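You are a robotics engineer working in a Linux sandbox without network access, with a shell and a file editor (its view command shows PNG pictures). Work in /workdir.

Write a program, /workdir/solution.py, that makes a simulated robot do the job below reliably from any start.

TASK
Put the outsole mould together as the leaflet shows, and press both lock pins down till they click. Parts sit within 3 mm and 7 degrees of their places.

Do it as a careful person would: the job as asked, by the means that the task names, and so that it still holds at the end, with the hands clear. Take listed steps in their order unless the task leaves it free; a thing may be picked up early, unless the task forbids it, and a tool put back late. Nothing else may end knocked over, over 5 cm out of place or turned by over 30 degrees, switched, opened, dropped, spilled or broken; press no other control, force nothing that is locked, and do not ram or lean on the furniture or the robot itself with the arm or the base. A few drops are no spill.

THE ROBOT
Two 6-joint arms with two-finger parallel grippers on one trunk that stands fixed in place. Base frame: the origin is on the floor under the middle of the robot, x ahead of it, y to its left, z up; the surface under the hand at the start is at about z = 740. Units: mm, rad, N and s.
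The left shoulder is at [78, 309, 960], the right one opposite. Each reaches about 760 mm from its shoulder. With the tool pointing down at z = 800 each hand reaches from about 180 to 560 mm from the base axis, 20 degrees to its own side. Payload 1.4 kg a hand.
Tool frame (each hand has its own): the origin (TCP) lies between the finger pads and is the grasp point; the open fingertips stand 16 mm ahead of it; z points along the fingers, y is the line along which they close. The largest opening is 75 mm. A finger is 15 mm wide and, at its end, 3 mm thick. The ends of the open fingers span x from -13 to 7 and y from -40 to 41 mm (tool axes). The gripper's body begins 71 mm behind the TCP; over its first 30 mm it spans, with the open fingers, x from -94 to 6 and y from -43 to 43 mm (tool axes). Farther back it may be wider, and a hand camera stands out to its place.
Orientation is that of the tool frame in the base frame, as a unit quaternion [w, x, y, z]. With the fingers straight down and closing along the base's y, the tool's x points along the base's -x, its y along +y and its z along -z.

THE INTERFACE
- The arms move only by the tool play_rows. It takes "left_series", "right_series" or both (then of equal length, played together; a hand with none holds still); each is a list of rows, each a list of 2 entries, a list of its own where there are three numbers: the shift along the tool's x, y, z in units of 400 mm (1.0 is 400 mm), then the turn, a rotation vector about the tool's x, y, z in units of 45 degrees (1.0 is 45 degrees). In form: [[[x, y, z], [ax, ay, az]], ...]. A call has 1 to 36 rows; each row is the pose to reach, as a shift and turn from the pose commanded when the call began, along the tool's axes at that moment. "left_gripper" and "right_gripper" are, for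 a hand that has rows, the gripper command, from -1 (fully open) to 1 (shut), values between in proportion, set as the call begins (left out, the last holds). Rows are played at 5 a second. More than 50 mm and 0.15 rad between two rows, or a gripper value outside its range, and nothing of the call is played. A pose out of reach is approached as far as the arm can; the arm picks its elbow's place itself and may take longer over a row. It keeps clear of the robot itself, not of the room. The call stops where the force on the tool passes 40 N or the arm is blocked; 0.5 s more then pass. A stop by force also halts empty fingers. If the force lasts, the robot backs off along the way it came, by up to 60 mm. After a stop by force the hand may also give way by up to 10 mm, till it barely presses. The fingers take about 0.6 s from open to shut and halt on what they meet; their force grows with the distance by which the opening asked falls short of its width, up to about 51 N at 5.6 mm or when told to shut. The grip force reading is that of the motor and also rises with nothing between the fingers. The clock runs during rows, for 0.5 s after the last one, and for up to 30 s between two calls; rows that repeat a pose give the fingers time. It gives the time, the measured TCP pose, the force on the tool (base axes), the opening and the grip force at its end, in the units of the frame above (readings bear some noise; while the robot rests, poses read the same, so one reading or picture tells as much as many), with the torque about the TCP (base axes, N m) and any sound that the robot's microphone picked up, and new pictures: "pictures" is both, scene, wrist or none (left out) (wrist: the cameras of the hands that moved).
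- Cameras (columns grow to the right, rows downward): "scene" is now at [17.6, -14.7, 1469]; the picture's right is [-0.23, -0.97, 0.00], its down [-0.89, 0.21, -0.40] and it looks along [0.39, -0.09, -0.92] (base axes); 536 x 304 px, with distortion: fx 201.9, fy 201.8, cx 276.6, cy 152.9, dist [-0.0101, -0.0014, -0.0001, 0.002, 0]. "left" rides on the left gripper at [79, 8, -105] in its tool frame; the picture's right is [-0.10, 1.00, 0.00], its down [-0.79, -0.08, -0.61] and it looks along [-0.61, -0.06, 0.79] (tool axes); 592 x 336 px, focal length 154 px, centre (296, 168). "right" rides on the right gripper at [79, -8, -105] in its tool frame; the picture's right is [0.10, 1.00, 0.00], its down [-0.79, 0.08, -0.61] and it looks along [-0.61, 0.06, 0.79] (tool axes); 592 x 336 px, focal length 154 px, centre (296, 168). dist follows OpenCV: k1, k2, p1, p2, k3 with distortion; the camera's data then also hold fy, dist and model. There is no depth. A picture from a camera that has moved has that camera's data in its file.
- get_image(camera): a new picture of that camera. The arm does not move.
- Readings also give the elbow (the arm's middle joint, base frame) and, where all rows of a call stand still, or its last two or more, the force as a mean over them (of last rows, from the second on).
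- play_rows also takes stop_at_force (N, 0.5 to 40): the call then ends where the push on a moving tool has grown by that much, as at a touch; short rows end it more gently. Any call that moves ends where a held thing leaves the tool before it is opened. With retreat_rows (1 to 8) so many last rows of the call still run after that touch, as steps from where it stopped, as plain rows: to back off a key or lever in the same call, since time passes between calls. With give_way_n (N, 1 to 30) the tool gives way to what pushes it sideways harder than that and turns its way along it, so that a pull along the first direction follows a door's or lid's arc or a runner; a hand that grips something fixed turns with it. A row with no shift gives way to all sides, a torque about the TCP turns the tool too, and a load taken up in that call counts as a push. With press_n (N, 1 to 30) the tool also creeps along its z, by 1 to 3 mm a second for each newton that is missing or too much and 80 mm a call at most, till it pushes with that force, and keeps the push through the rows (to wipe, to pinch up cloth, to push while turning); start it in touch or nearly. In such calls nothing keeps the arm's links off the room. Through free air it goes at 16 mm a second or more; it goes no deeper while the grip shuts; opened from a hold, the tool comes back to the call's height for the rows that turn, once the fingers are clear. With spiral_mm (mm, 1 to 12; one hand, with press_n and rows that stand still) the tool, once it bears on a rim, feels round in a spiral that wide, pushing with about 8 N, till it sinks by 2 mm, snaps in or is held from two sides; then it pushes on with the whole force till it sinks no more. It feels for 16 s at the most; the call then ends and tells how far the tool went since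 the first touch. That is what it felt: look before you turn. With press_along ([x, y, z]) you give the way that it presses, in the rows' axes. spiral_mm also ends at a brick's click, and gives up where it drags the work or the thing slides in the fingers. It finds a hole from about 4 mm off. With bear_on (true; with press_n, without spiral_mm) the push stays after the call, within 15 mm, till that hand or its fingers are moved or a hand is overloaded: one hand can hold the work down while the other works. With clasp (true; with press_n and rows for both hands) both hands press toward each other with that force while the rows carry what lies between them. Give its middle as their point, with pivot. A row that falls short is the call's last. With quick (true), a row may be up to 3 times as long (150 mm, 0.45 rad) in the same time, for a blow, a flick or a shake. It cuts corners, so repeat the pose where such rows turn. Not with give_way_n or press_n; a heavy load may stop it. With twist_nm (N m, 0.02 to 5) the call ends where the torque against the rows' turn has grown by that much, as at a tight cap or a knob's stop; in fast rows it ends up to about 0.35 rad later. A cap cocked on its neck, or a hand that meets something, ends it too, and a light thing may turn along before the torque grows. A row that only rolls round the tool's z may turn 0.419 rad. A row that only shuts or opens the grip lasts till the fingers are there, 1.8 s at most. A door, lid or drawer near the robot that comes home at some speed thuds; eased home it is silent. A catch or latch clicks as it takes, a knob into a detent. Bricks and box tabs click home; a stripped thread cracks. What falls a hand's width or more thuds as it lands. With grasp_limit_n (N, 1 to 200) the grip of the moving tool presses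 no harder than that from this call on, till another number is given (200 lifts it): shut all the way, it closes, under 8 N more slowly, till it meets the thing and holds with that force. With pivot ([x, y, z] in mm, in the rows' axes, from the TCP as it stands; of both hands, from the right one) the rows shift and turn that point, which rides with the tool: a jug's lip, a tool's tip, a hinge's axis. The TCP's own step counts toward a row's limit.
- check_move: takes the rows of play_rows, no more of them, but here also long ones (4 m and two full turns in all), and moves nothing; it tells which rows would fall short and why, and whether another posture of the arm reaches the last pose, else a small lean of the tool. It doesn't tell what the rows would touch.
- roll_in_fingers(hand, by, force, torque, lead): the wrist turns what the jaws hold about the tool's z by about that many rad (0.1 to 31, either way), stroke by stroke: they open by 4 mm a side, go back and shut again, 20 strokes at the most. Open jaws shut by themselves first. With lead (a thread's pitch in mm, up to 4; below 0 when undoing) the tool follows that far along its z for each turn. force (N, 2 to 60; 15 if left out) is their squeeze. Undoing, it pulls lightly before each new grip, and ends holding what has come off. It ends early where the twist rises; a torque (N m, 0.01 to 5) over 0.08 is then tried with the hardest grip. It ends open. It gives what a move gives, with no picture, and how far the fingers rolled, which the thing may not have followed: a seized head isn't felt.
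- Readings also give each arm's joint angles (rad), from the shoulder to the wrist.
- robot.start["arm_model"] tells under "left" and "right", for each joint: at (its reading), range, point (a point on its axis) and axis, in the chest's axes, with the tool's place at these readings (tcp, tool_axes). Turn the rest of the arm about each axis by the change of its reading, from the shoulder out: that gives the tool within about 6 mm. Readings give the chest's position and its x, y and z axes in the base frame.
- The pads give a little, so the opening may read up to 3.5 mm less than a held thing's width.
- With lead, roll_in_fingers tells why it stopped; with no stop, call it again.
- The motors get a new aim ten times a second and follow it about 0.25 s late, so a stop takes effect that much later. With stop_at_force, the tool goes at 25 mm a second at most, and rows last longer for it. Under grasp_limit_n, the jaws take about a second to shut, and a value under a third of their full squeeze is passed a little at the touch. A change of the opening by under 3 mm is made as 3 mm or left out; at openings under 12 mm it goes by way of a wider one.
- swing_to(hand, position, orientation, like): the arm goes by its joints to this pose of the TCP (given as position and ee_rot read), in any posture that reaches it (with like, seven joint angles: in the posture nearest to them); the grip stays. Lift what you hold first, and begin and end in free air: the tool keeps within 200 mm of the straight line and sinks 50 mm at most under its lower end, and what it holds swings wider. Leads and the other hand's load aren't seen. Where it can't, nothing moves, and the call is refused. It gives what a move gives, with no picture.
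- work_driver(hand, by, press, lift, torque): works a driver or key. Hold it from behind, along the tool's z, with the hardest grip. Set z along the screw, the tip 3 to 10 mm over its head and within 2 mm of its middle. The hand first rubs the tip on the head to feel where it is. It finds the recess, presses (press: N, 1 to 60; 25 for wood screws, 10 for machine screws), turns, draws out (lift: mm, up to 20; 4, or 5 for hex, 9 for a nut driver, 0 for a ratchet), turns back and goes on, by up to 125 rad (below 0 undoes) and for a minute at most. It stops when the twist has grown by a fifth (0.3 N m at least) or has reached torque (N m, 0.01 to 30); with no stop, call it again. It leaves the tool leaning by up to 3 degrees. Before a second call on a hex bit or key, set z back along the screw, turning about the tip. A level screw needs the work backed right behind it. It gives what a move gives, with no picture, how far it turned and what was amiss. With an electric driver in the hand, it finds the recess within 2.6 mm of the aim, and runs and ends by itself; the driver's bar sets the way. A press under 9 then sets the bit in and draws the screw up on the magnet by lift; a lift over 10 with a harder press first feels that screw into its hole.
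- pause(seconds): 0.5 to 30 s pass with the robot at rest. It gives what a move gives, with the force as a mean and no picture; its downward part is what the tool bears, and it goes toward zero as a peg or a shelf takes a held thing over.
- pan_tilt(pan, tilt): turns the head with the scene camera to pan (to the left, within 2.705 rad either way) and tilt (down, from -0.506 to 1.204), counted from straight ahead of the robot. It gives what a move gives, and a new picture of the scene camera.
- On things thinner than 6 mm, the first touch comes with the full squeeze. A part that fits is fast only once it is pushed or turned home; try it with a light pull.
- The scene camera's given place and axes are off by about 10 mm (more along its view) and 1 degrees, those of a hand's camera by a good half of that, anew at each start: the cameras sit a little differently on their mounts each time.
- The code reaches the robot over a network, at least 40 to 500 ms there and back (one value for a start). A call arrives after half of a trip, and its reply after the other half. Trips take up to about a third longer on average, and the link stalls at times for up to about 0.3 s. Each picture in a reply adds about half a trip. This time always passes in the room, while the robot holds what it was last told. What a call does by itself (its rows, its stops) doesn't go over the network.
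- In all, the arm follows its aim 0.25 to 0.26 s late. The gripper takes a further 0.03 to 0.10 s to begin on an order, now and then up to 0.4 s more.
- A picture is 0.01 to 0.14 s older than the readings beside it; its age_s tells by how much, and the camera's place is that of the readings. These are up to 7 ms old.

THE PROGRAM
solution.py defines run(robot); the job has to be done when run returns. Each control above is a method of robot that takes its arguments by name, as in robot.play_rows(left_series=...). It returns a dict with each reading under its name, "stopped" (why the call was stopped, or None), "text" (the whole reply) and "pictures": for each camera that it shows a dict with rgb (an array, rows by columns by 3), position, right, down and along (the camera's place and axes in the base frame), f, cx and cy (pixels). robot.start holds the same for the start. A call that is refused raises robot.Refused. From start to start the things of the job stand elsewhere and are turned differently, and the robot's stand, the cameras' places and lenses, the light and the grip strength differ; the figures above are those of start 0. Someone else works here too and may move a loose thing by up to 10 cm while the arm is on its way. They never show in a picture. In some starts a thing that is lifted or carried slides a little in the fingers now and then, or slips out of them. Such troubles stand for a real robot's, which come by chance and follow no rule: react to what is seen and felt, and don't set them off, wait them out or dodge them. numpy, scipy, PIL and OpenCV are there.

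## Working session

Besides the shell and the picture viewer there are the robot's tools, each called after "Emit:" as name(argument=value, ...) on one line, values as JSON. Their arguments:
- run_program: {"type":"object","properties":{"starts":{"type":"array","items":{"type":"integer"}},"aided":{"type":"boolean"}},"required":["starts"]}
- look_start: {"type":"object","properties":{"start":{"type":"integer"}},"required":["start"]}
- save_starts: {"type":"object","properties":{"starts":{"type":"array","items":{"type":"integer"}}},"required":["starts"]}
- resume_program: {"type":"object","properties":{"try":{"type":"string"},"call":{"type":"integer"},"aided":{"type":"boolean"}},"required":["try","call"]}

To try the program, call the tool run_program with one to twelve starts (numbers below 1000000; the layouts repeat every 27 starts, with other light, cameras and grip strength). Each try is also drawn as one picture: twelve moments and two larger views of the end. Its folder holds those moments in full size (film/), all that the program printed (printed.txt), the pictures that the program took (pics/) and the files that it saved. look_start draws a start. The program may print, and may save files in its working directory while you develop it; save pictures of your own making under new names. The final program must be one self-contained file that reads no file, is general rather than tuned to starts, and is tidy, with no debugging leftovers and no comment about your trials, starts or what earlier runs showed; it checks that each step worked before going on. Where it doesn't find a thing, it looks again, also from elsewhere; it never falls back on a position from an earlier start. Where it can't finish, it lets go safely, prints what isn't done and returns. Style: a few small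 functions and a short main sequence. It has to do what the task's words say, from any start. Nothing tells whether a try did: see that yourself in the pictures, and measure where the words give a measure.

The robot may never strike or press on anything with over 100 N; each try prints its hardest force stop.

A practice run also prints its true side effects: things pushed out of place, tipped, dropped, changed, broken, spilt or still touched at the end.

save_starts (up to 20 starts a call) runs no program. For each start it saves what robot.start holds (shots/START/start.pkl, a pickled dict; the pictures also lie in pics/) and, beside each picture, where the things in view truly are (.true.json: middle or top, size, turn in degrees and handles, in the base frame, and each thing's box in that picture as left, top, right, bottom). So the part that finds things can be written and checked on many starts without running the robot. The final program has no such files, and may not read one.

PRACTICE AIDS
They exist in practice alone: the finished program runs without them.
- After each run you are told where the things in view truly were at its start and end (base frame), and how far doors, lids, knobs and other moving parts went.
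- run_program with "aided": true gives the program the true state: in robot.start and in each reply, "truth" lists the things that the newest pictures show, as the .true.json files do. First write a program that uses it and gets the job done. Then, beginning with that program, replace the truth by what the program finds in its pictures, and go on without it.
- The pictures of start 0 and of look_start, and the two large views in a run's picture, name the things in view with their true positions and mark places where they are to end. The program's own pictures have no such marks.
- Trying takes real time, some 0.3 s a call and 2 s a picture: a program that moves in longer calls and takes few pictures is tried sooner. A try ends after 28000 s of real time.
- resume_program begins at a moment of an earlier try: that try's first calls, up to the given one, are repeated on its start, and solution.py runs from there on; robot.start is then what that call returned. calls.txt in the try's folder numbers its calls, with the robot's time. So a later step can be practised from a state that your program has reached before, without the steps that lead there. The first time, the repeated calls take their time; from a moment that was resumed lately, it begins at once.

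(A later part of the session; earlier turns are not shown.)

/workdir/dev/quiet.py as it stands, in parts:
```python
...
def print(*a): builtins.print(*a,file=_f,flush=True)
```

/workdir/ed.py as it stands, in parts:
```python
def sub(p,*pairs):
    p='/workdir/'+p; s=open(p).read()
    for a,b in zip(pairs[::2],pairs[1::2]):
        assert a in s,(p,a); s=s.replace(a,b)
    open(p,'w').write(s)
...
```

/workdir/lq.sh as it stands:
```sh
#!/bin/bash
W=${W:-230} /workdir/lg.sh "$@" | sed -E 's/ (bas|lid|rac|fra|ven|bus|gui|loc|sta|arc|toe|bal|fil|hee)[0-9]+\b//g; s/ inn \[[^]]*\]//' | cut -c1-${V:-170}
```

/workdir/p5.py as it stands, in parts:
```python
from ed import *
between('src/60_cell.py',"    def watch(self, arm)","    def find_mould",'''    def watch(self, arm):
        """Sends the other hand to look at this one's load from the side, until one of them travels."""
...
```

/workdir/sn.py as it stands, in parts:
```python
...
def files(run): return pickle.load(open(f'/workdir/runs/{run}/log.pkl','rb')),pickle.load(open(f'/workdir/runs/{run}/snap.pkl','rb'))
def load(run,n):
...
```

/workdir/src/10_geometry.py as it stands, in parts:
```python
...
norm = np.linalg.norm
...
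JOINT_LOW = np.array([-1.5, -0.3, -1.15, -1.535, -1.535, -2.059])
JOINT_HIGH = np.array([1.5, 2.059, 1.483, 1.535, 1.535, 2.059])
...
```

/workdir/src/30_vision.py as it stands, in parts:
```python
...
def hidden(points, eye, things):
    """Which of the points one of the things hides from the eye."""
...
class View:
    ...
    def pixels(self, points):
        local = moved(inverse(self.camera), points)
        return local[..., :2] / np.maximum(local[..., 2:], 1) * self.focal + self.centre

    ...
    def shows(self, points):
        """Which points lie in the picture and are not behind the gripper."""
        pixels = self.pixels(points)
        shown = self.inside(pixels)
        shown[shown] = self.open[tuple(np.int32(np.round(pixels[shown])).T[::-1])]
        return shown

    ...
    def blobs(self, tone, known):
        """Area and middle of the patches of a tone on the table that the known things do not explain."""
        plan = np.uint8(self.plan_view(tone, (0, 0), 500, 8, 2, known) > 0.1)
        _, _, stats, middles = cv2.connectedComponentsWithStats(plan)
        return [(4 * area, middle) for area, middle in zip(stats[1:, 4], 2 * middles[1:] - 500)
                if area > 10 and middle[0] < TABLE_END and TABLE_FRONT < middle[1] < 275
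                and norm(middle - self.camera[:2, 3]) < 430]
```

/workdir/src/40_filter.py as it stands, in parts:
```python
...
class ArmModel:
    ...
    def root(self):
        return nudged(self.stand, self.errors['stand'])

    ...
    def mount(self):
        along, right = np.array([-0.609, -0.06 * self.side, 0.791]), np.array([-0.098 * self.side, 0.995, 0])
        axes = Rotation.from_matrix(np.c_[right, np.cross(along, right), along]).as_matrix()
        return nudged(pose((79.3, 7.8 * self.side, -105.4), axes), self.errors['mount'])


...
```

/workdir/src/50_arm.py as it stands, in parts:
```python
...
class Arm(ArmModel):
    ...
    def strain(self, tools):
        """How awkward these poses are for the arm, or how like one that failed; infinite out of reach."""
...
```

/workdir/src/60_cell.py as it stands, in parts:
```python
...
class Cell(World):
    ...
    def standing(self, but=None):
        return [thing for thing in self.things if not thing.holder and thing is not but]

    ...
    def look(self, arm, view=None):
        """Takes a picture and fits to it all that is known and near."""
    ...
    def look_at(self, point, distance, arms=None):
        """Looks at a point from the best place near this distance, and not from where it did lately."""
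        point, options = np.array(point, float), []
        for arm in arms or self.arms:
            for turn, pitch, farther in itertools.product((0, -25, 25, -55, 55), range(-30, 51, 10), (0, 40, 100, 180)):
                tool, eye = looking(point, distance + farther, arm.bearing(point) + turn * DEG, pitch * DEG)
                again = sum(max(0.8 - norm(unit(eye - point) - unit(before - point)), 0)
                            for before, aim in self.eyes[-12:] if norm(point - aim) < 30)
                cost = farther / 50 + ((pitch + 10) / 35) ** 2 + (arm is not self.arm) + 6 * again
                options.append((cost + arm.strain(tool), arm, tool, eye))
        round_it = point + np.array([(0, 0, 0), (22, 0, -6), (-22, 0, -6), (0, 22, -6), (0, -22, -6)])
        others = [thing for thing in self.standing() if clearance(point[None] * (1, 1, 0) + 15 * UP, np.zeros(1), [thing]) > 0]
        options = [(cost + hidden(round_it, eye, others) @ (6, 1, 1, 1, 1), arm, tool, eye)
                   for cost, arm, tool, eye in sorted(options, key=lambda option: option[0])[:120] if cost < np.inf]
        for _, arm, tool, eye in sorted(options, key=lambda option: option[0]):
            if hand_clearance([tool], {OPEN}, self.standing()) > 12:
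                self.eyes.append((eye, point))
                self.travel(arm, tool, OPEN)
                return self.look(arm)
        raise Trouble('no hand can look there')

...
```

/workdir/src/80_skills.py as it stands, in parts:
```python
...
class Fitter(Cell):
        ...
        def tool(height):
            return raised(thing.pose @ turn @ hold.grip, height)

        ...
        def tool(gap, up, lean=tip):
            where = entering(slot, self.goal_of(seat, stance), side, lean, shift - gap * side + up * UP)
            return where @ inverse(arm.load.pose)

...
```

View /workdir/v/a.png

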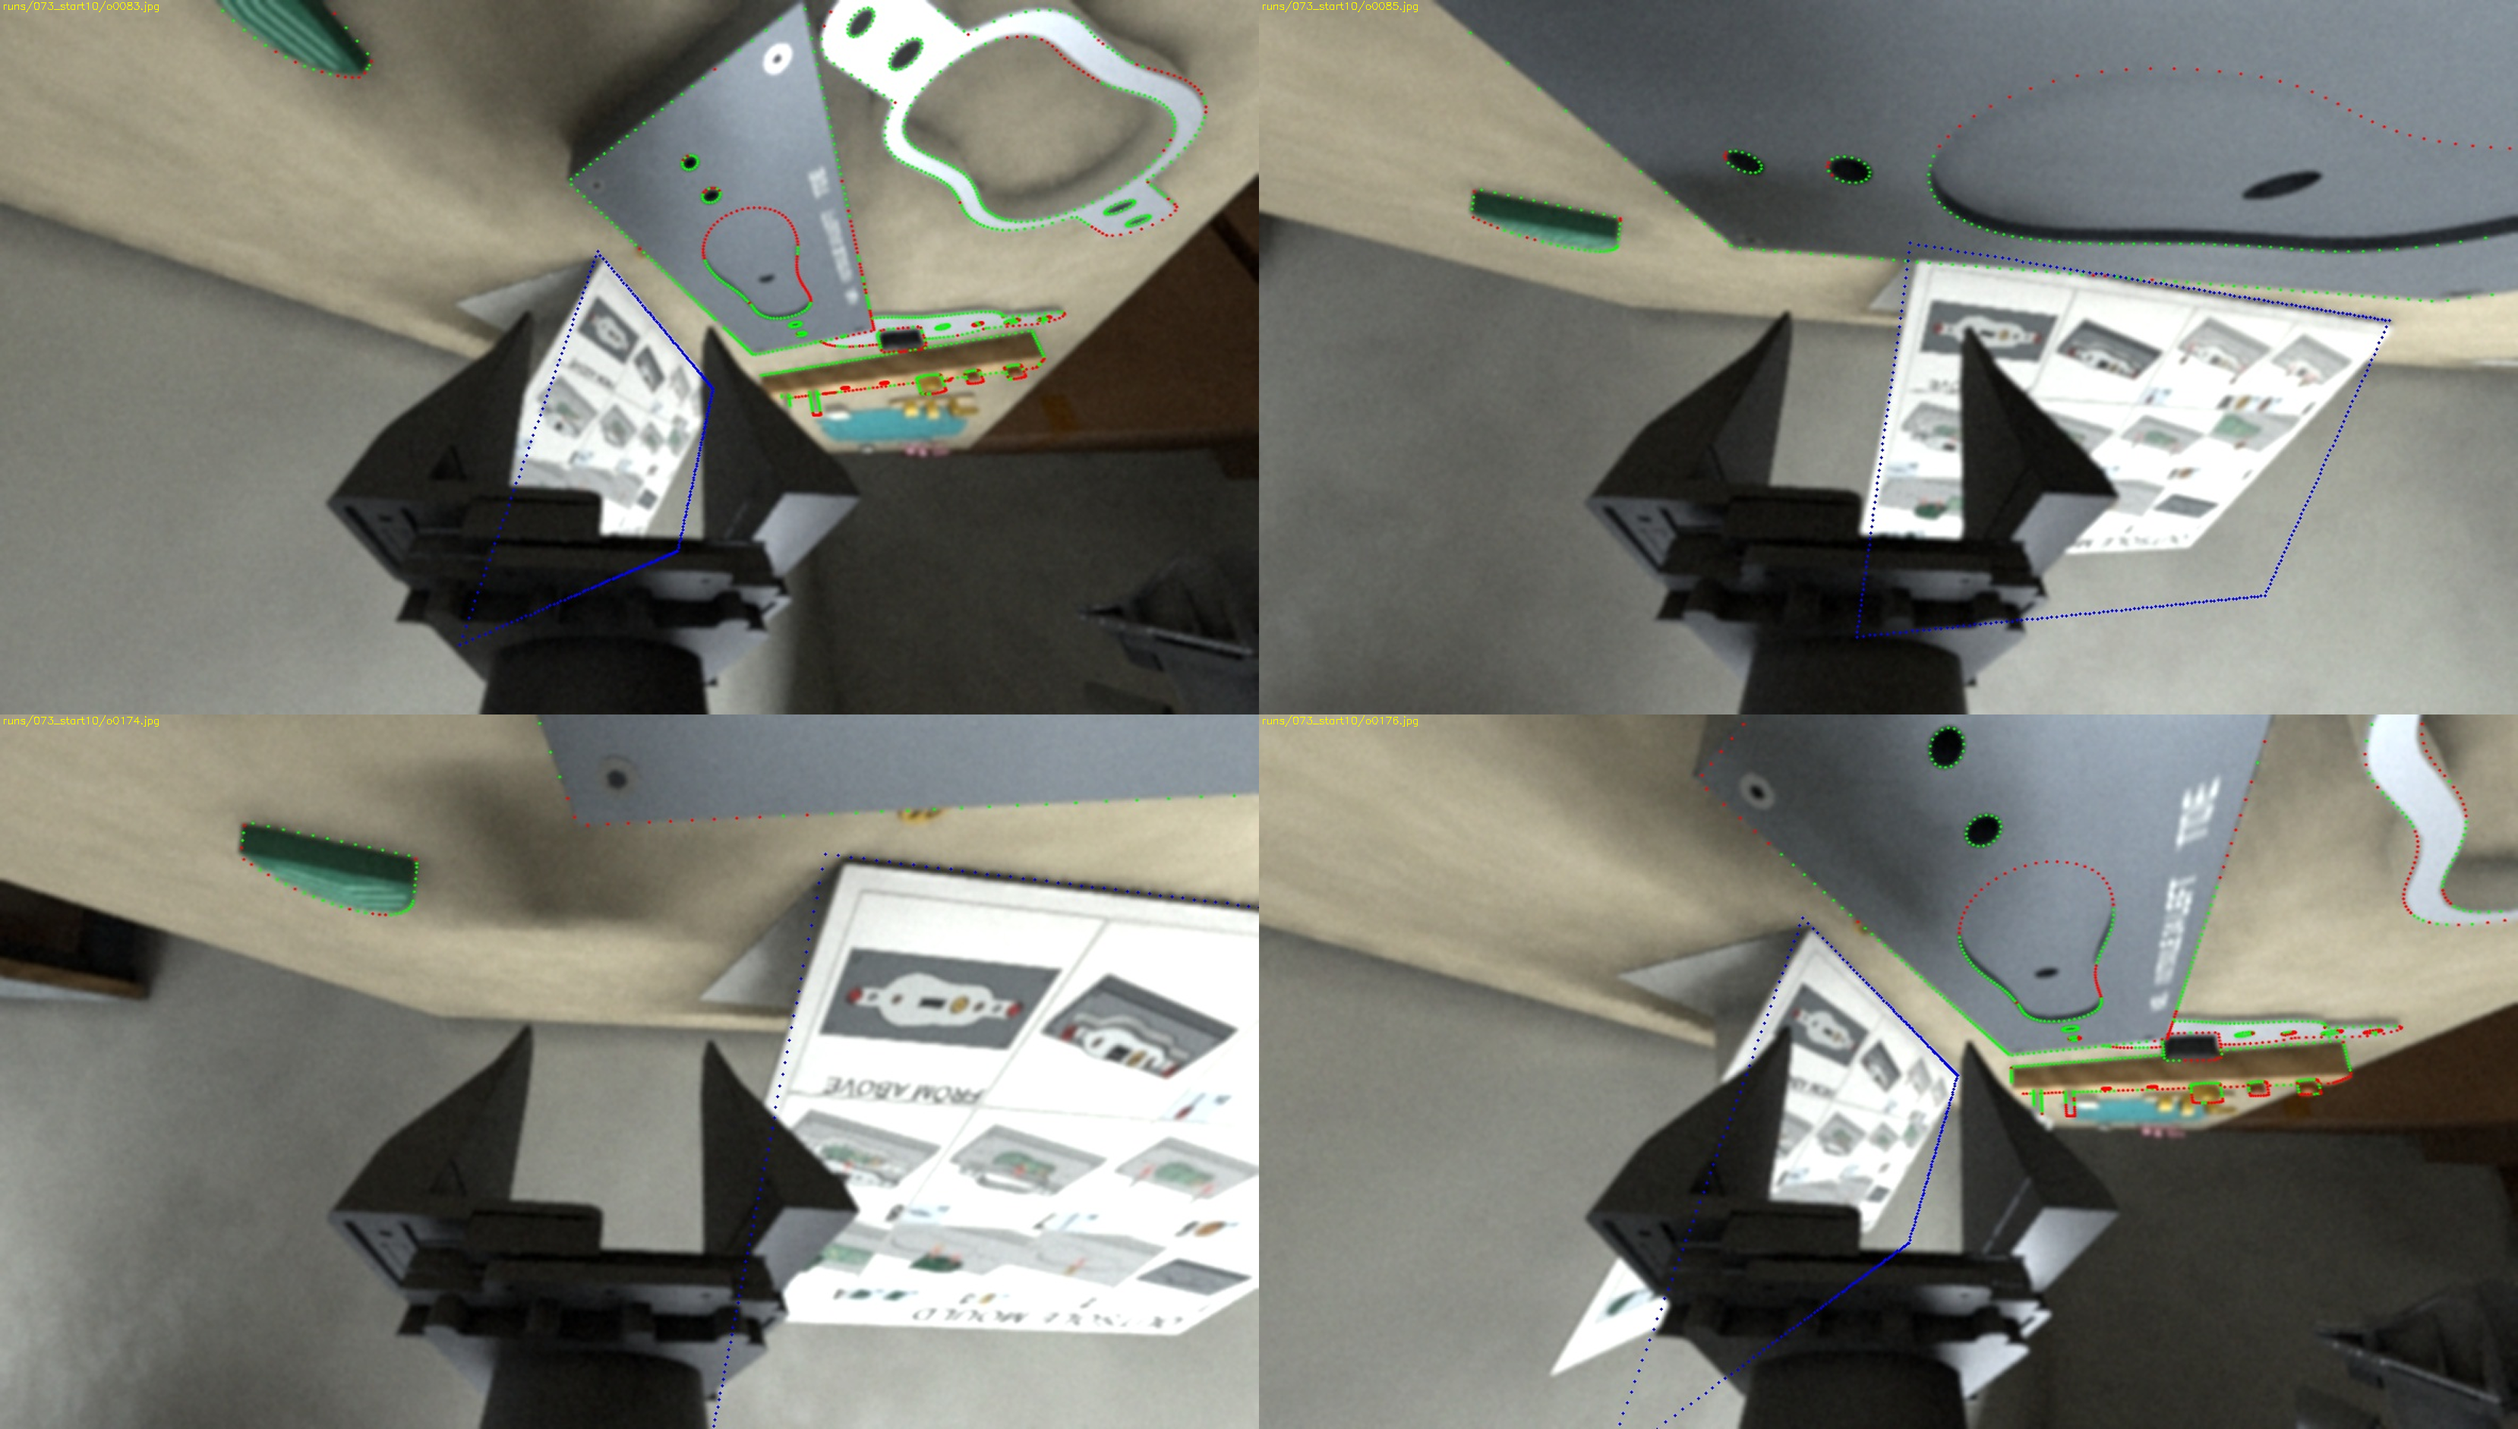

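```bash
cd /workdir && cat src/20_shapes.py && ./lq.sh 073_start10 0 130 | head -80
```

```text
# ---------------------------------------------------------------- shapes

def circle(radius, x=0.0, y=0.0):
    angles = np.linspace(0, 2 * math.pi, int(12 + 1.5 * radius), endpoint=False)
    radius /= math.cos(angles[1] / 2)
    return np.c_[x + radius * np.cos(angles), y + radius * np.sin(angles)]


def rectangle(length, width, x=0.0, y=0.0):
    return np.array([[-1, -1], [1, -1], [1, 1], [-1, 1]]) * (length / 2, width / 2) + (x, y)


def subdivided(outline, step):
    ends = np.roll(outline, -1, 0)
    return np.vstack([np.linspace(a, b, int(norm(b - a) / step) + 1, endpoint=False)
                      for a, b in zip(outline, ends)])


class Prism:
    """An upright slab: a counter-clockwise outline with holes, between two heights.

    tone names its colour, and shows tells whether its whole silhouette or only its top stands out.
    """

    def __init__(self, outline, bottom, top, tone, holes=(), shows='silhouette'):
        self.outline = subdivided(outline, 5)
        self.holes = [subdivided(hole[::-1], 5) for hole in holes]
        self.bottom, self.top, self.tone, self.shows = bottom, top, tone, shows
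        self.corner = outline.min(0) - 4
        solid = np.zeros(np.ceil((outline.max(0) + 4 - self.corner) * 4).astype(int)[::-1], np.uint8)
        loops = [np.round((loop - self.corner) * 64).astype(np.int32) for loop in [outline, *holes]]
        cv2.fillPoly(solid, loops, 1, shift=4)
        self.volume = solid.sum() / 16 * (top - bottom)
        self.field = (cv2.distanceTransform(1 - solid, cv2.DIST_L2, 5)
                      - cv2.distanceTransform(solid, cv2.DIST_L2, 5)) / 4

    def distance(self, points):
        """How far the points lie outside the slab; below zero inside it."""
        cells = (points[..., :2] - self.corner) * 4
        inside = np.clip(cells, 0, np.array(self.field.shape[::-1]) - 1)
        column, row = np.moveaxis(np.round(inside).astype(int), -1, 0)
        beside = self.field[row, column] + norm(cells - inside, axis=-1) / 4
        over = np.maximum(points[..., 2] - self.top, self.bottom - points[..., 2])
        return np.where(np.minimum(beside, over) > 0, np.hypot(beside, over), np.maximum(beside, over))

    def hides(self, points, eye):
        """Which of the points this slab hides from the eye."""
        rays = eye - points
        low = np.r_[self.outline.min(0), self.bottom]
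        high = np.r_[self.outline.max(0), self.top]
        crossings = (np.array([low, high])[:, None] - points) / np.where(np.abs(rays) < 1e-6, 1e-6, rays)
        enter, leave = np.maximum(crossings.min(0).max(1), 0), np.minimum(crossings.max(0).min(1), 1)
        hidden = enter < leave
        steps = np.linspace(enter[hidden], leave[hidden], 14)[1:-1, :, None]
        hidden[hidden] = (self.distance(points[hidden] + steps * rays[hidden]) < -0.7).any(0)
        return hidden

    def edges(self, eye):
        """Points on the edges that the eye may see, with each edge's direction and outer side."""
        found = []
        for loop in [self.outline] + self.holes * int(eye[2] > self.top):
            ends = np.roll(loop, -1, 0)
            middles, along = (loop + ends) / 2, np.c_[unit(ends - loop), np.zeros(len(loop))]
            outward = np.cross(along, UP)
            facing = ((eye[:2] - middles) * outward[:, :2]).sum(1) > 0
            top = np.hstack([middles, np.full((len(loop), 1), self.top), along, outward])
            if loop is not self.outline:
                found.append(np.c_[top, np.ones(len(top))])
                continue
            if self.shows == 'top':
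                rim = top[np.full(len(top), eye[2] > self.top)]
            else:
                top[:, 8] = 1
                bottom = np.hstack([middles, np.full((len(loop), 1), self.bottom), along, outward - UP])
                corners = np.flatnonzero(facing != np.roll(facing, 1))
                sides = [[*loop[k], z, *UP, *(outward[k] + outward[k - 1])] for k in corners
                         for z in np.arange(self.bottom + 1.5, self.top - 1, 3)]
                rim = np.vstack([top[facing != (eye[2] > self.top)], bottom[facing != (eye[2] < self.bottom)],
                                 np.reshape(sides, (-1, 9))])
            found.append(np.c_[rim, np.zeros(len(rim))])
        return np.vstack(found)


def corner_points(prisms):
    return np.vstack([np.c_[prism.outline, np.full(len(prism.outline), z)]
                      for prism in prisms for z in (prism.bottom, prism.top)])


SOLE = np.array([
    (-75.8, 0), (-74.5, -7.5), (-70, -14.7), (-61.7, -20), (-50, -22.2), (-35, -21.8), (-20, -21.2),
    (-5, -22.3), (10, -25.8), (25, -29.7), (38, -30.8), (50, -30), (60, -27), (70, -19), (74.7, -10.8),
    (75.8, -3.3), (74.7, 4), (70, 13), (60, 22), (50, 27), (40, 29.5), (30, 30.3), (18.3, 29.7),
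    (5, 27.3), (-10, 24.3), (-25, 23), (-35, 22.4), (-45, 22.6), (-55, 21.8), (-63.3, 18.8), (-70, 14.2),
    (-74.2, 7.5)]) * 0.993


def sole(grown):
    """The pocket's outline, grown by a margin."""
    loop = np.vstack([SOLE, SOLE[0]])
    lengths = np.r_[0, np.cumsum(norm(np.diff(loop, axis=0), axis=1))]
    curve = CubicSpline(lengths, loop, bc_type='periodic')
    steps = np.linspace(0, lengths[-1], 110, endpoint=False)
    return curve(steps) + grown * unit(curve(steps, 1))[:, ::-1] * (1, -1)


def cut(outline, start, end):
    """The part of an outline between two values of x."""
    for limit, side in ((start, 1), (end, -1)):
        kept = []
        for a, b in zip(outline, np.roll(outline, -1, 0)):
            if side * (a[0] - limit) >= 0:
                kept.append(a)
            if (a[0] - limit) * (b[0] - limit) < 0:
                kept.append(a + (b - a) * (limit - a[0]) / (b[0] - a[0]))
        outline = np.array(kept)
    return outline


def eared_sole():
    """The outline of frame and lid: the sole with an ear for the pins at each end."""
    rim, ear = sole(7.3), 12.6
    angles = np.linspace(-90, 90, 11) * DEG
    tip = np.c_[119.3 + ear * np.cos(angles), ear * np.sin(angles)]
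    near = cut(rim[:, ::-1], -99, -ear)[:, ::-1]
    far = cut(rim[:, ::-1], ear, 99)[:, ::-1]
    near, far = np.roll(near, -near[:, 0].argmin(), 0), np.roll(far, -far[:, 0].argmax(), 0)
    return np.vstack([near, tip, far, -tip])


BASE_TOP, POCKET_FLOOR, LID_TOP, RACK_TOP = 28, 23, 58, 34
GUIDE_X, LOCK_X, BUSH_X, VENT_X, STAMP_AT = 94, 119, -36, (-66, 58), (-10.3, 1.1)
PLATE_X = {'heel': (-74.7, -30.2), 'arch': (-29.5, 7.2), 'ball': (7.9, 41.5), 'toe': (42.2, 74.7)}
RACK_SEATS = {'vent': (-129, -95), 'bush': (-55,), 'guide pin': (79, 119)}


def plate(name, holes=()):
    outline = cut(sole(-0.7), *PLATE_X[name])
    return Prism(outline - (np.mean(PLATE_X[name]), 0), 0, 14, 'green', holes)


PIN_HOLES = [circle(radius, side * x) for radius, x in ((5, GUIDE_X), (4, LOCK_X)) for side in (-1, 1)]
LID_HOLES = [circle(5.3, BUSH_X)] + [circle(3.6, x) for x in VENT_X]
SHAPES = {
    'base': [Prism(rectangle(297.8, 119.3), POCKET_FLOOR, BASE_TOP, 'pale', PIN_HOLES + [sole(0)], 'top'),
             Prism(rectangle(297.8, 119.3), 0, POCKET_FLOOR, None, PIN_HOLES + [circle(6.3, *STAMP_AT)])],
    'stamp': [Prism(circle(5.6), 0, 21, 'yellow')],
    'heel': [plate('heel'), Prism(circle(2.4), 16, 24, None), Prism(circle(5), 14, 16, None)],
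    'arch': [plate('arch', [circle(6.8, 0.8, 1.1)])],
    'ball': [plate('ball')],
    'toe': [plate('toe')],
    'filler': [Prism(circle(12), 0, 10, 'brown', [circle(3.2)])],
    'frame': [Prism(eared_sole(), 0, 22, 'pale', PIN_HOLES + [sole(0)], 'top')],
    'lid': [Prism(eared_sole(), 0, 8, 'pale', PIN_HOLES + LID_HOLES, 'top'),
            Prism(rectangle(36, 12.5, 4.2), 8, 30, 'dark')],
    'rack': [Prism(rectangle(300, 36), 0, RACK_TOP, 'brown', [circle(4, -9), circle(4, 37)])],
    'leaflet foot': [Prism(rectangle(425, 16, y=8), 0, 0.1, 'paper', shows='top')],
    'leaflet': [Prism(rectangle(430, 290, y=145), -150, 0, None)],
    'robot': [Prism(rectangle(100, 960, x=142), 0, 868, None)] + [Prism(circle(72, 60, y), 0, 1050, None) for y in (-300, 300)],
    'next workplace': [Prism(rectangle(200, 600), 0, 45, None)],
    'guide pin': [Prism(circle(4.9), 0, 55, 'steel')],
    'vent': [Prism(circle(6.5), 7, 19.5, 'copper'), Prism(circle(3.1), 0.5, 7, 'copper')],
    'bush': [Prism(circle(12), 7, 25.5, 'yellow'), Prism(circle(4.8), 0.5, 7, 'yellow')],
    'lock pin': [Prism(circle(10), 45, 60, 'red'), Prism(circle(3.4), 2, 45, 'steel')],
}
SHAPES['stocked rack'] = SHAPES['rack'] + [Prism(circle(12, *RACK_SEATS['bush']), RACK_TOP, RACK_TOP + 18.5, 'yellow')]
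ROUND = ('stamp', 'filler', 'guide pin', 'vent', 'bush', 'lock pin')


def rests(name):
    """The ways in which a part may lie on the table, the usual one first, with its first prism over the origin."""
    prism = SHAPES[name][0]
    lying = pose((-(prism.bottom + prism.top) / 2, 0, prism.outline[0, 0]), rot_y(90 * DEG))
    headlong = pose(UP * prism.top, rot_y(180 * DEG))
    return {'stamp': [pose(), lying], 'guide pin': [lying, pose()], 'lock pin': [lying, headlong],
            'vent': [lying, headlong, pose()], 'bush': [lying, headlong, pose()]}.get(name, [pose()])
[24] look l [-294. -110. 171.] q3 0.0 | 
[24]  recognise [-213. -86. 0.] lid@70:0.97 lid@-110:0.50 frame@70:0.38 -> lid [-213.4 -84.5 0. ] yaw 70.0 up [0. 0.] true err [-0.5 1.4 0. ] yaw 69 tilt 0
[24]  recognise [-327. -17. 0.] stocked rack@90:0.82 stocked rack@-90:0.54 stocked rack@45:0.22 -> stocked rack [-324.6 -49.1 0. ] yaw 90.0 up [0. 0.] 
[26] look l [-416. -95. 61.] q3 -0.2 | 
[26]  recognise [-403. -124. 0.] lock pin@177:0.79 lock pin@-177:0.50 lock pin@70:0.38 -> lock pin [-394.9 -73.5 10.1] yaw -100.0 up [-9.9 -56.4] true err [-0.6 1. 0. ] y
[28] look l [-404. 27. 68.] q3 -0.4 | 
[28]  recognise [-394. 19. 0.] lock pin@-45:0.81 lock pin@65:0.46 lock pin@-103:0.39 -> lock pin [-390.4 68.6 10.1] yaw -95.0 up [-5. -57.1] true err [-0.4 1.7 0. ] yaw -
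[30] look l [-10. -186. 179.] q3 0.1 | 
[30]  recognise [13. -139. 0.] frame@-150:0.97 frame@30:0.58 -> frame [25.1 -135. 0. ] yaw -150.0 up [0. 0.] true err [-0.3 0.2 0. ] yaw 210 tilt 0
[33] look r [178. -89. 60.] q3 -0.4 | 
[33]  recognise [284. -65. 0.] ball@-45:0.89 ball@135:0.62 toe@140:0.54 -> ball [285. -64.4 0. ] yaw -45.0 up [0. 0.] true err [0.5 2.5 0. ] yaw -43 tilt 0
[33]  recognise [192. -120. 0.] filler@-0:0.72 -> filler [191.6 -119.6 0. ] yaw 0.0 up [0. 0.] true err [-0.7 0.4 0. ] yaw 202 tilt 0
[35] look r [294. -148. 51.] q3 -0.0 | 
[35]  recognise [379. -139. 0.] arch@105:0.76 ball@-80:0.68 ball@100:0.64 -> arch [376.5 -140.9 0. ] yaw 105.0 up [0. 0.] true err [-4.2 -0.3 0. ] yaw 100 tilt 0
[35]  recognise [299. -189. 0.] heel@120:0.72 arch@-160:0.48 heel@20:0.48 -> heel [293.9 -193.8 0. ] yaw 120.0 up [0. 0.] true err [-1.6 0.2 0. ] yaw 119 tilt 0
[38] look l [-400. -172. 174.] q3 0.0 | 
[40] look l [-260. -95. 54.] q3 -0.1 | 
[42] look l [-282. -142. 95.] q3 0.7 | 
[44] look l [-367. 16. 153.] q3 -0.1 | 
[46] look l [-347. 128. 108.] q3 -0.2 | 
[48] look l [-86. 107. 65.] q3 -0.3 | 
[50] look l [-78. 110. 67.] q3 -0.4 | 
[52] look l [-391. 134. 111.] q3 -0.5 | 
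[54] look l [-214. 25. 150.] q3 -0.2 | 
[56] look l [-102. -174. 171.] q3 -0.2 | 
[58] look l [-364. 35. 102.] q3 -0.5 | 
[60] look l [-52. 103. 68.] q3 -0.3 | 
[63] look r [276. 98. 72.] q3 -0.4 | 
[63]  recognise [266. 107. 0.] toe@55:0.92 toe@90:0.82 toe@125:0.49 -> toe [269.2 105.4 0. ] yaw 55.0 up [0. 0.] true err [-0.5 -3.1 0. ] yaw 68 tilt 0
[65] look r [-21. 72. 80.] q3 -0.6 | 
[68] look l [-381. 4. 93.] q3 0.2 | 
[71] look r [221. -140. 176.] q3 -0.2 | 
[73] look r [375. -80. 171.] q3 -0.3 | 
[75] look r [322. 38. 156.] q3 -0.5 | 
[77] look r [194. 44. 118.] q3 -0.7 | 
[80] look l [-175. 43. 132.] q3 -0.7 | 
[83] look r [136. 26. 135.] q3 -0.6 | 
[85] look r [85. 55. 68.] q3 -0.2 | 
[89] look l [37. 46. 83.] q3 -0.4 | 
[92] look r [300. -95. 60.] q3 -0.2 | 
[94] look r [301. -135. 68.] q3 0.9 | 
[96] look r [295. -125. 68.] q3 0.5 | 
[100] look l [-54. 104. 69.] q3 -0.3 | 
[102] look l [-85. 112. 70.] q3 -0.3 | 
[104] look l [-365. 35. 99.] q3 -0.5 | 
[106] look l [-304. 106. 92.] q3 -0.4 | 
[108] look l [-333. 106. 94.] q3 -0.4 | 
[110] look l [-317. 124. 64.] q3 -0.3 | 
[112] look l [-341. 125. 98.] q3 -0.2 | 
[114] look l [-262. -95. 52.] q3 -0.1 | 
[114] ===== 0 stamp t 385.1
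[116] look l [-299. -112. 170.] q3 0.0 | 
[118] look l [-400. -173. 173.] q3 0.0 | 
[120] look l [-295. -15. 67.] q3 -0.3 | 
[122] look l [-296. -37. 68.] q3 0.1 | 
[124] look l [-364. 19. 153.] q3 -0.2 | 
[126] look l [-213. 31. 155.] q3 -0.3 | 
[128] look l [-100. -172. 169.] q3 -0.2 | 
[130] look l [-368. -29. 64.] q3 -0.3 | 
```

```bash
cd /workdir && cat src/70_plan.py; cat core.py; cat res.py; cat e.py ed.py
```

```text
# ---------------------------------------------------------------- choosing a grip

FINGER_CORNERS = np.array([(7, 0, 16), (-8, 0, 16), (-12.8, 0, 13), (-42.6, 0, -34)])
HANDLES = {'heel': (0, 1), 'lid': (1,), 'lock pin': (0, 1)}
PAD = np.array([0, 0, 12])
ROD_PADS = ((1, 0, 13), (-4, 0, 12), (-4, 0, 13.5), (-1, 0, 9.5), (-7, 0, 13.5), (4, 0, 13.5))
Grips = collections.namedtuple('Grips', 'tools widths costs')
Hold = collections.namedtuple('Hold', 'cost arm grip width opening start goal seat')


def closing_lines(prism, askew):
    """Middle, heading, width and cost of the lines along which the fingers meet two opposite faces."""
    loops = [prism.outline] + [hole for hole in prism.holes if np.ptp(hole) > 30]
    starts, ends = np.vstack(loops), np.vstack([np.roll(loop, -1, 0) for loop in loops])
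    moments = cv2.moments(np.float32(prism.outline))
    centre = np.array([moments['m10'], moments['m01']]) / moments['m00']
    for yaw, offset in itertools.product(np.arange(0, 180, 5) * DEG, (0, -4, 4, -10, 10, -18, 18, -26, 26)):
        ahead, across = rot_z(yaw)[:2, :2].T
        before, after = (starts - centre) @ ahead - offset, (ends - centre) @ ahead - offset
        k = (before > 0) != (after > 0)
        points = starts[k] + (ends - starts)[k] * (before[k] / (before - after)[k])[:, None]
        slants = np.arctan((ends - starts)[k] @ across / (after - before)[k]) / DEG
        order = np.argsort(points @ across)
        for first, second in {(0, 1), (len(order) - 2, len(order) - 1), (0, len(order) - 1)} if k.any() else ():
            pair = order[[first, second]]
            middle, width = points[pair].mean(0), norm(np.diff(points[pair], axis=0))
            if np.abs(slants[pair]).max() < 16 and abs(slants[pair].mean()) < askew and width < 64:
                yield middle, yaw, width, np.square(slants[pair] / 10).sum() + norm(middle - centre) / 15


@functools.lru_cache(maxsize=None)
def grips(name):
    """All the ways to hold a part, as poses of the tool in its frame."""
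    found = []
    for prism in [SHAPES[name][k] for k in HANDLES.get(name, (0,))]:
        lines = closing_lines(prism, 16 if name in PLATE_X else 3)
        lines = [((0, 0), 0, 2 * prism.outline[0, 0], 0)] if name in ROUND else lines
        overlaps = [overlap for overlap in (6.5, 8.3, 10.5, 14, 18) if overlap < prism.top - prism.bottom - 1.5][-3:]
        for (middle, yaw, width, cost), pitch in itertools.product(lines, np.arange(-45, 56, 5) * DEG):
            for turn, overlap in itertools.product((0,) if name in ROUND else (0, math.pi), overlaps):
                axes = hand_axes(yaw + turn, pitch)
                corners = FINGER_CORNERS @ axes.T
                place = np.r_[middle - (axes @ (-1, 0, 16 - overlap / 2))[:2], prism.top - overlap - corners[:, 2].min()]
                found.append((pose(place, axes), width, cost + 15 / overlap))
        if name in ROUND:
            heights = [*np.arange(max((prism.bottom + prism.top) / 2, prism.top - 12), prism.bottom + 5, -12)]
            heights += [prism.top - 3] * (name == 'vent')
            for pitch, pad in itertools.product(np.arange(40, 141, 5) * DEG, ROD_PADS):
                for axes, height in itertools.product((hand_axes(0, pitch), hand_axes(0, -pitch)), heights):
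                    cost = 2 + pad[2] / 5 + (SHAPES[name][0].top - height) / 30
                    found.append((pose(UP * height - axes @ pad, axes), lines[0][2], cost))
        if name == 'stamp':
            for pitch, touching in itertools.product(np.arange(15, 41, 2.5) * DEG, (4, 5, 6.5, 8)):
                axes, pad = hand_axes(0, pitch), (7 - touching * math.sin(pitch), 0, 7)
                found.append((pose(UP * prism.top - axes @ pad, axes), lines[0][2], 100 / touching))
    return Grips(*(np.array(column) for column in zip(*found)))


class Site:
    """What it costs each arm to hold a thing at one place, for each grip and each stance that it allows.

    A round part allows any turn about its axis. A lying rod may also be taken askew, as the pads swivel
    it into line. Collisions are looked for only when a stance is about to be chosen.
    """

    def __init__(self, cell, thing, where, seat=None):
        self.arms, self.grips, self.seat = cell.arms, grips(thing.name), seat
        self.obstacles, self.checked = cell.standing(but=thing) + [Thing(thing.name, where)], set()
        self.slack = 2.2 if thing.name in ('stamp', 'vent') else 0
        lying = abs(where[2, 2]) < 0.3
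        spins = np.arange(0, 360, 15) * DEG if thing.name in ROUND else [0]
        swivels = np.array([0, -20, 20, -40, 40] if lying and where is thing.pose else [0]) * DEG
        self.stances = [(where @ pose(axes=rot_z(spin)), swivel) for swivel in swivels for spin in spins]
        tools = np.stack([swivelled(spun @ self.grips.tools, swivel) for spun, swivel in self.stances], 1)
        swivel, width = np.abs(np.repeat(swivels, len(spins))), self.grips.widths[:, None]
        pitch, tilt = np.arctan2(-tools[..., 2, 0], -tools[..., 2, 2]) / DEG, np.abs(tools[..., 2, 1])
        usable = (tilt < (0.55 if lying else 0.15)) & (np.abs(pitch - 5) < 62) & ((swivel == 0) | (width < 12))
        if seat and seat.name == 'lock pin':
            usable &= pitch > 0
        awkward = (pitch / 30) ** 2 + (tilt / 0.2) ** 2 + 3 * (swivel > 0) + (swivel / 0.35) ** 2
        self.costs = np.full((len(self.arms), *usable.shape), np.inf, np.float32)
        for costs, arm in zip(self.costs, self.arms):
            above = raised(tools[usable], 10 + (seat.entry if seat else 15))
            costs[usable] = np.maximum(arm.strain(tools[usable]), arm.strain(above)) + awkward[usable]
        self.least = self.costs.min(2)

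    def stance(self, arm, grip):
        """The tool's pose in the best stance, and the opening that this takes."""
        spun, swivel = self.stances[self.costs[arm, grip].argmin()]
        spare = 18 * abs(math.tan(swivel)) + (6 if self.seat and self.seat.on != 'lid' else 12)
        return swivelled(spun @ self.grips.tools[grip], swivel), self.grips.widths[grip] / math.cos(swivel) + spare

    def is_free(self, arm, grip):
        """Tells whether the best stance keeps its cost; the fingers may brush something only for the smallest parts."""
        best = self.costs[arm, grip].argmin()
        if (grip, best) in self.checked:
            return True
        self.checked.add((grip, best))
        tool, opening = self.stance(arm, grip)
        room = hand_clearance([raised(tool, height) for height in (0, 10, 20, 35)], {opening}, self.obstacles)
        if room > -self.slack:
            room = min(room, hand_clearance([tool], {self.grips.widths[grip] - 1}, self.obstacles[:-1]))
        if room < 0:
            self.costs[:, grip, best] += 12 if room > -self.slack else np.inf
            self.least[:, grip] = self.costs[:, grip].min(1)
        return room >= 0

    def cheapest(self, onward):
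        """The free arm and grip that cost least here and onward, and that cost."""
        while True:
            costs = self.least + onward
            arm, grip = np.unravel_index(costs.argmin(), costs.shape)
            if costs[arm, grip] == np.inf or self.is_free(arm, grip):
                return arm, grip, costs[arm, grip]


def swivelled(tools, angle):
    """The tool poses turned about the upright line through their pads."""
    pads, turned = tools[..., :3, 3] + tools[..., :3, :3] @ PAD, pose(axes=rot_z(angle)) @ tools
    turned[..., :3, 3] += pads - pads @ rot_z(angle).T
    return turned


def first_hold(start, stopovers, goal):
    """The first hold on the cheapest way from start to goal by two stopovers at most, or None."""
    sites = [goal, *stopovers]
    while True:
        holding = np.array([site.least for site in sites])
        left, onward = np.float32([0] + [np.inf] * len(stopovers)), []
        for _ in range(3 if stopovers else 1):
            onward.append(holding + np.float32(start.grips.costs) + left[:, None, None])
            left = np.minimum(left, (holding + onward[-1].min(0)).min((1, 2)) + 1)
        here, holds = start, []
        for costs in reversed(onward):
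            arm, grip, cost = here.cheapest(costs.min(0))
            there = sites[costs[:, arm, grip].argmin()]
            if cost == np.inf and here is start:
                return None
            if cost == np.inf or not there.is_free(arm, grip):
                break
            (first, opening), (last, _) = here.stance(arm, grip), there.stance(arm, grip)
            tool = start.grips.tools[grip]
            holds.append(Hold(cost, start.arms[arm], tool, start.grips.widths[grip], opening,
                              first @ inverse(tool), last @ inverse(tool), there.seat))
            here = there
            if here is goal:
                return holds[0]


def side_room(points, things):
    """How far the points keep from the things when seen from above, up to 25 mm."""
    flat = points * (1, 1, 0) + 8 * UP
    return min(25, *(prism.distance(moved(inverse(thing.pose), flat)).min() for thing in things for prism in thing.prisms))


def free_spots(cell, thing, rest):
    """Poses in which the thing could be put down on the table, resting thus and with room round it."""
    for x, y, turn in itertools.product(range(-280, 281, 70), (-205, -160, -110, -40), np.arange(0, 360, 30) * DEG):
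        where = pose((x, y, 0), rot_z(turn)) @ rest
        corners = moved(where, thing.corners)
        if turn and thing.name in ROUND and rest[2, 2] > 0.5 or corners[:, 1].min() < TABLE_FRONT + 5:
            continue
        if side_room(corners, cell.standing(thing)) > 19:
            yield where


def shifts(cell, thing):
    """The shifts that take a part past its neighbours; first those after which it is easiest to pick up."""
    def room(shift):
        return side_room(moved(thing.pose, thing.corners) + shift, cell.standing(thing))

    def cost(shift):
        where = pose(shift) @ thing.pose
        reach = min(norm((moved(where, thing.middle) - arm.root()[:3, 3])[:2]) for arm in cell.arms)
        return min(Site(cell, thing, where).cheapest(0)[2], 30) + max(reach - 560, 0) / 3 - room(shift)

    ways = [rot_z(turn) @ (60, 0, 0) for turn in np.arange(0, 360, 20) * DEG]
    return sorted((shift for shift in ways if thing.pose[1, 3] + shift[1] > TABLE_FRONT + 30
                   and min(room(shift * share) for share in (0.3, 0.6, 1)) > 0), key=cost)


def best_stroke(cell, thing):
    """The arm, the shift, and the first and last pose of the tool for dragging a part.

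    A rod would roll from under the fingertips, so they reach over it, at its thinnest part if they can.
    """
    rod = thing.name in ROUND and thing.pose[2, 2] < 0.5
    for shift in shifts(cell, thing):
        options = []
        for rank, prism in enumerate(thing.prisms[::-1] if rod else thing.prisms):
            corners = moved(thing.pose, corner_points([prism]))
            tip = corners[corners[:, 2] > corners[:, 2].max() - 0.5].mean(0) - 10 * rod * unit(shift)
            for arm, turn, pitch, rise, roll in itertools.product(cell.arms, range(-20, 21, 10), range(0, 66, 5), (0, 12), (-90, 90)):
                axes = [hand_axes(arm.bearing(tip) + turn * DEG, lean * DEG) @ rot_z(roll * DEG)
                        for lean in (pitch, pitch - rise / 2, pitch - rise)]
                tools = np.array([pose(tip + shift * k / 2 - axes[k] @ (0, 0, 16), axes[k]) for k in range(3)])
                strain = arm.strain(np.array([raised(tools[0], 25), *tools])).max()
                options.append((strain + pitch / 10 + rise / 10 + 5 * rank, arm, tools))
        for cost, arm, tools in sorted(options, key=lambda option: option[0]):
            if (cost < np.inf and hand_clearance(raised(tools, -3), {0}, cell.standing(thing)) > 0
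                    and hand_clearance([raised(tools[0], 4)], {0}, [thing]) > 0):
                return arm, shift, tools[0], tools[2]
    raise Trouble(f'no hand can reach the {thing.name}')
import glob,pickle,sys,time
for f in sorted(glob.glob('/workdir/src/*.py')): exec(compile(open(f).read(),f,'exec'))
from mont import mont
np.set_printoptions(precision=2,suppress=True,linewidth=190)
def drawview(world,view,things,scale=2,gain=1.3,meas=False):
    im=cv2.resize(np.clip(view.rgb[...,::-1]*gain,0,255).astype(np.uint8),None,fx=scale,fy=scale,interpolation=cv2.INTER_CUBIC)
    for t in things:
        rows,tones=world.visible_edges(view,t) if t else world.finger_edges(view)
        if not len(rows): continue
        px=view.pixels(rows[:,0]); r,n,o,c,s=world.measure(view,t,world.covariance,0)
        for (x,y),oo,cc in zip(px,o,c):
            cv2.circle(im,(int(((x+.5)*scale-.5)*16),int(((y+.5)*scale-.5)*16)),12,(0,255,0) if cc>.3 and abs(oo)<1 else (0,0,255),-1,cv2.LINE_AA,4)
    return im
def robot2world(B): return pose((0,0,-740),rot_z(90*DEG))@pose((-B[0],-B[1]-12,0))
# res.py run key [seats expr] : builds solution.py that resumes at a check point
import pickle,sys,base64,zlib,os,numpy as np
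run,key=sys.argv[1],eval(sys.argv[2]); n,S=pickle.load(open(f'/workdir/runs/{run}/check.pkl','rb'))[key]
if S.get('base') is None:
    st,L=pickle.load(open(f'/workdir/runs/{run}/log.pkl','rb'))
    for o in [st]+[l[2] for l in L]:
        t=o.get('truth') or []
        b=[x for x in (t['things'] if isinstance(t,dict) else t) if x['name']=='pouring bush']
        if b: S['base']=np.array([b[0]['centre'][0]+104,b[0]['centre'][1]-324.7,740]); break
body=sys.argv[3] if len(sys.argv)>3 else '[c.fit(s) for s in SEATS if s not in c.fitted]; c.park(c.arm)'
open('/workdir/dev/res.py','w').write(f"import base64,zlib\ndef main(robot):\n    c=restore(robot,pickle.loads(zlib.decompress(base64.b64decode({base64.b64encode(zlib.compress(pickle.dumps(S)))!r}))))\n    {body}\n")
os.system('/workdir/mk.sh '+os.environ.get('X','')+' dev/res.py'); L=pickle.load(open(f'/workdir/runs/{run}/log.pkl','rb'))[1]
print('resume',run,'at call',len(open(f'/workdir/runs/{run}/calls.txt').readlines())-sum('refused' not in l[2] for l in L[n:]))
from ed import *
p='src/70_plan.py'
sub(p,"EDGE_PADS = [((x, 0, 7), 6 + 2 * x) for x in (2, 3, 4, 5)]\n","",
"""            highest = prism.top - 3 if name == 'vent' else max((prism.bottom + prism.top) / 2, prism.top - 12)
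            heights = np.arange(highest, prism.bottom + 5, -12)
""","""            heights = [*np.arange(max((prism.bottom + prism.top) / 2, prism.top - 12), prism.bottom + 5, -12)]
            heights += [prism.top - 3] * (name == 'vent')
""",
"""            for pitch, (pad, cost) in itertools.product(np.arange(15, 41, 2.5) * DEG, EDGE_PADS):
                found.append((pose(UP * prism.top - hand_axes(0, pitch) @ pad, hand_axes(0, pitch)), lines[0][2], cost))
""","""            for pitch, touching in itertools.product(np.arange(15, 41, 2.5) * DEG, (4, 5, 6.5, 8)):
                axes, pad = hand_axes(0, pitch), (7 - touching * math.sin(pitch), 0, 7)
                found.append((pose(UP * prism.top - axes @ pad, axes), lines[0][2], 100 / touching))
""")
def sub(p,*pairs):
    p='/workdir/'+p; s=open(p).read()
    for a,b in zip(pairs[::2],pairs[1::2]):
        assert a in s,(p,a); s=s.replace(a,b)
    open(p,'w').write(s)
def between(p,a,b,new):
    p='/workdir/'+p; s=open(p).read(); i=s.index(a); j=s.index(b,i) if b else len(s); open(p,'w').write(s[:i]+new+s[j:])
```

```bash
cd /workdir && cat > t_st.py <<'EOF'
from sn import *
run='073_start10'
S=files(run)[1]
for n in [k for k in sorted(S) if k<260]:
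    c,a,v=load(run,n)
    p=np.array([[69,67,19.]])
    vis=v.shows(p)[0] and not hidden(p,v.camera[:3,3],c.standing())[0]
    if not vis: continue
    c.look(a,v)
    px=np.int32(np.round(v.pixels(p)[0]))
    t=v.tones['yellow'][px[1]-8:px[1]+9,px[0]-8:px[0]+9]
    b=[(ar,np.round(m)) for ar,m in v.blobs('yellow',c.standing()) if norm(m-(69,67))<50]
    print(n,a.name,np.round(v.camera[:3,3]),'dist',round(norm(v.camera[:3,3]-p[0])),'yellow px',(t>.55).sum(),b)
c,a,v=load(run,114)
for pt in [(70,68,12),(70,66,2),(-70,66,2),(70,66,8),(0,66,2),(120,66,2),(-120,66,2)]:
    c.eyes=[]
    def tr(arm,tool,w): raise StopIteration((arm.name,np.round((tool@arm.mount())[:3,3]),round(float(arm.strain(tool)),1)))
    c.travel=tr
    try: c.look_at(pt,280)
    except StopIteration as e: print(pt,e)
EOF
python3 t_st.py
```

```text
3 right [  72. -145.  290.] dist 344 yellow px 0 []
14 left [ -41. -135.  274.] dist 343 yellow px 0 []
52 left [-446.   16.  117.] dist 527 yellow px 31 []
54 left [-244.  -92.  202.] dist 396 yellow px 0 []
75 right [381. -68. 206.] dist 388 yellow px 0 []
77 right [323.  21. 124.] dist 278 yellow px 2 []
80 left [-302.   25.  161.] dist 399 yellow px 4 [(np.int32(60), array([84., 71.]))]
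83 right [227. -54. 185.] dist 259 yellow px 0 []
108 left [-392.   -7.  122.] dist 479 yellow px 4 []
126 left [-243.  -87.  205.] dist 395 yellow px 0 []
139 right [295. -93. 203.] dist 333 yellow px 0 []
141 right [323.  19. 122.] dist 279 yellow px 0 []
145 right [272.  26.  87.] dist 218 yellow px 23 [(np.int32(100), array([41., 76.]))]
150 left [-147.  -36.  155.] dist 275 yellow px 0 []
152 left [-300.   27.  166.] dist 399 yellow px 5 [(np.int32(72), array([84., 70.]))]
155 right [225. -56. 186.] dist 259 yellow px 0 []
170 right [347.  14.  91.] dist 292 yellow px 4 []
176 right [172. -28. 121.] dist 173 yellow px 0 []
211 left [-447.   11.  113.] dist 528 yellow px 23 []
213 left [-243.  -92.  200.] dist 394 yellow px 0 []
222 right [297. -94. 203.] dist 334 yellow px 0 []
224 right [321.  20. 123.] dist 277 yellow px 1 []
227 left [-304.   25.  157.] dist 400 yellow px 3 [(np.int32(60), array([86., 71.]))]
230 right [229. -58. 184.] dist 262 yellow px 0 []
(70, 68, 12) ('left', array([-172.,  -67.,  271.]), 3.2)
(70, 66, 2) ('left', array([-135.,  -46.,  154.]), 0.8)
(-70, 66, 2) ('left', array([-227.,  -64.,  192.]), 0.8)
(70, 66, 8) ('right', array([ 154., -120.,  198.]), 0.6)
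(0, 66, 2) ('left', array([-106., -108.,  192.]), 0.6)
(120, 66, 2) ('right', array([264., -79., 192.]), 0.8)
(-120, 66, 2) ('left', array([-266.,  -77.,  192.]), 0.8)
```

```bash
cd /workdir && cp -r src src_bak6 && cat > e.py <<'EOF'
from ed import *
p='src/60_cell.py'
sub(p,"itertools.product((0, -25, 25, -55, 55), range(-30, 51, 10)","itertools.product((0, -25, 25, -55, 55, -90, 90), range(-30, 51, 10)",
"key=lambda option: option[0])[:120] if cost < np.inf]","key=lambda option: option[0])[:200] if cost < np.inf]")
EOF
python3 e.py; cat > t_st.py <<'EOF'
from sn import *
run='073_start10'
c,a,v=load(run,114)
print(JOINT_LOW,JOINT_HIGH,[a.root()[:3,3] for a in c.arms])
for pt in [(70,68,12),(70,68,8),(-70,68,8),(70,68,5),(0,68,5),(120,68,5),(-120,68,5),(-70,68,5)]:
  for d in (280,160):
    c.eyes=[]
    def tr(arm,tool,w): raise StopIteration((arm.name,np.round((tool@arm.mount())[:3,3]),round(float(arm.strain(tool)),1)))
    c.travel=tr; t0=time.time()
    try: c.look_at(pt,d)
    except StopIteration as e: print(pt,d,e,round(time.time()-t0,2))
EOF
python3 t_st.py
```

```text
[-1.5  -0.3  -1.15 -1.53 -1.53 -2.06] [1.5  2.06 1.48 1.53 1.53 2.06] [array([ 313.26, -493.78,  221.1 ]), array([-290.01, -477.54,  218.56])]
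(70, 68, 12) 280 ('left', array([-172.,  -67.,  271.]), 3.2) 0.25
(70, 68, 12) 160 ('left', array([-147.,  -52.,  243.]), 4.6) 0.21
(70, 68, 8) 280 ('right', array([ 154., -118.,  198.]), 0.6) 0.23
(70, 68, 8) 160 ('right', array([197., -41., 116.]), 0.8) 0.23
(-70, 68, 8) 280 ('left', array([-300.,   27.,  160.]), 4.4) 0.25
(-70, 68, 8) 160 ('left', array([-235.,   42.,  116.]), 5.4) 0.25
(70, 68, 5) 280 ('right', array([ 154., -118.,  195.]), 0.6) 0.23
(70, 68, 5) 160 ('left', array([-20., -48.,  67.]), 0.8) 0.23
(0, 68, 5) 280 ('left', array([-256.,   48.,  114.]), 5.2) 0.25
(0, 68, 5) 160 ('left', array([-238.,   50.,  106.]), 5.2) 0.22
(120, 68, 5) 280 ('right', array([368.,   0., 114.]), 2.8) 0.23
(120, 68, 5) 160 ('right', array([262.,  31.,  67.]), 3.5) 0.22
(-120, 68, 5) 280 ('left', array([-318.,   17.,  195.]), 6.6) 0.25
(-120, 68, 5) 160 ('left', array([-304.,   21.,  182.]), 6.7) 0.27
(-70, 68, 5) 280 ('left', array([-300.,   27.,  157.]), 4.3) 0.26
(-70, 68, 5) 160 ('left', array([-235.,   42.,  113.]), 5.3) 0.24
```

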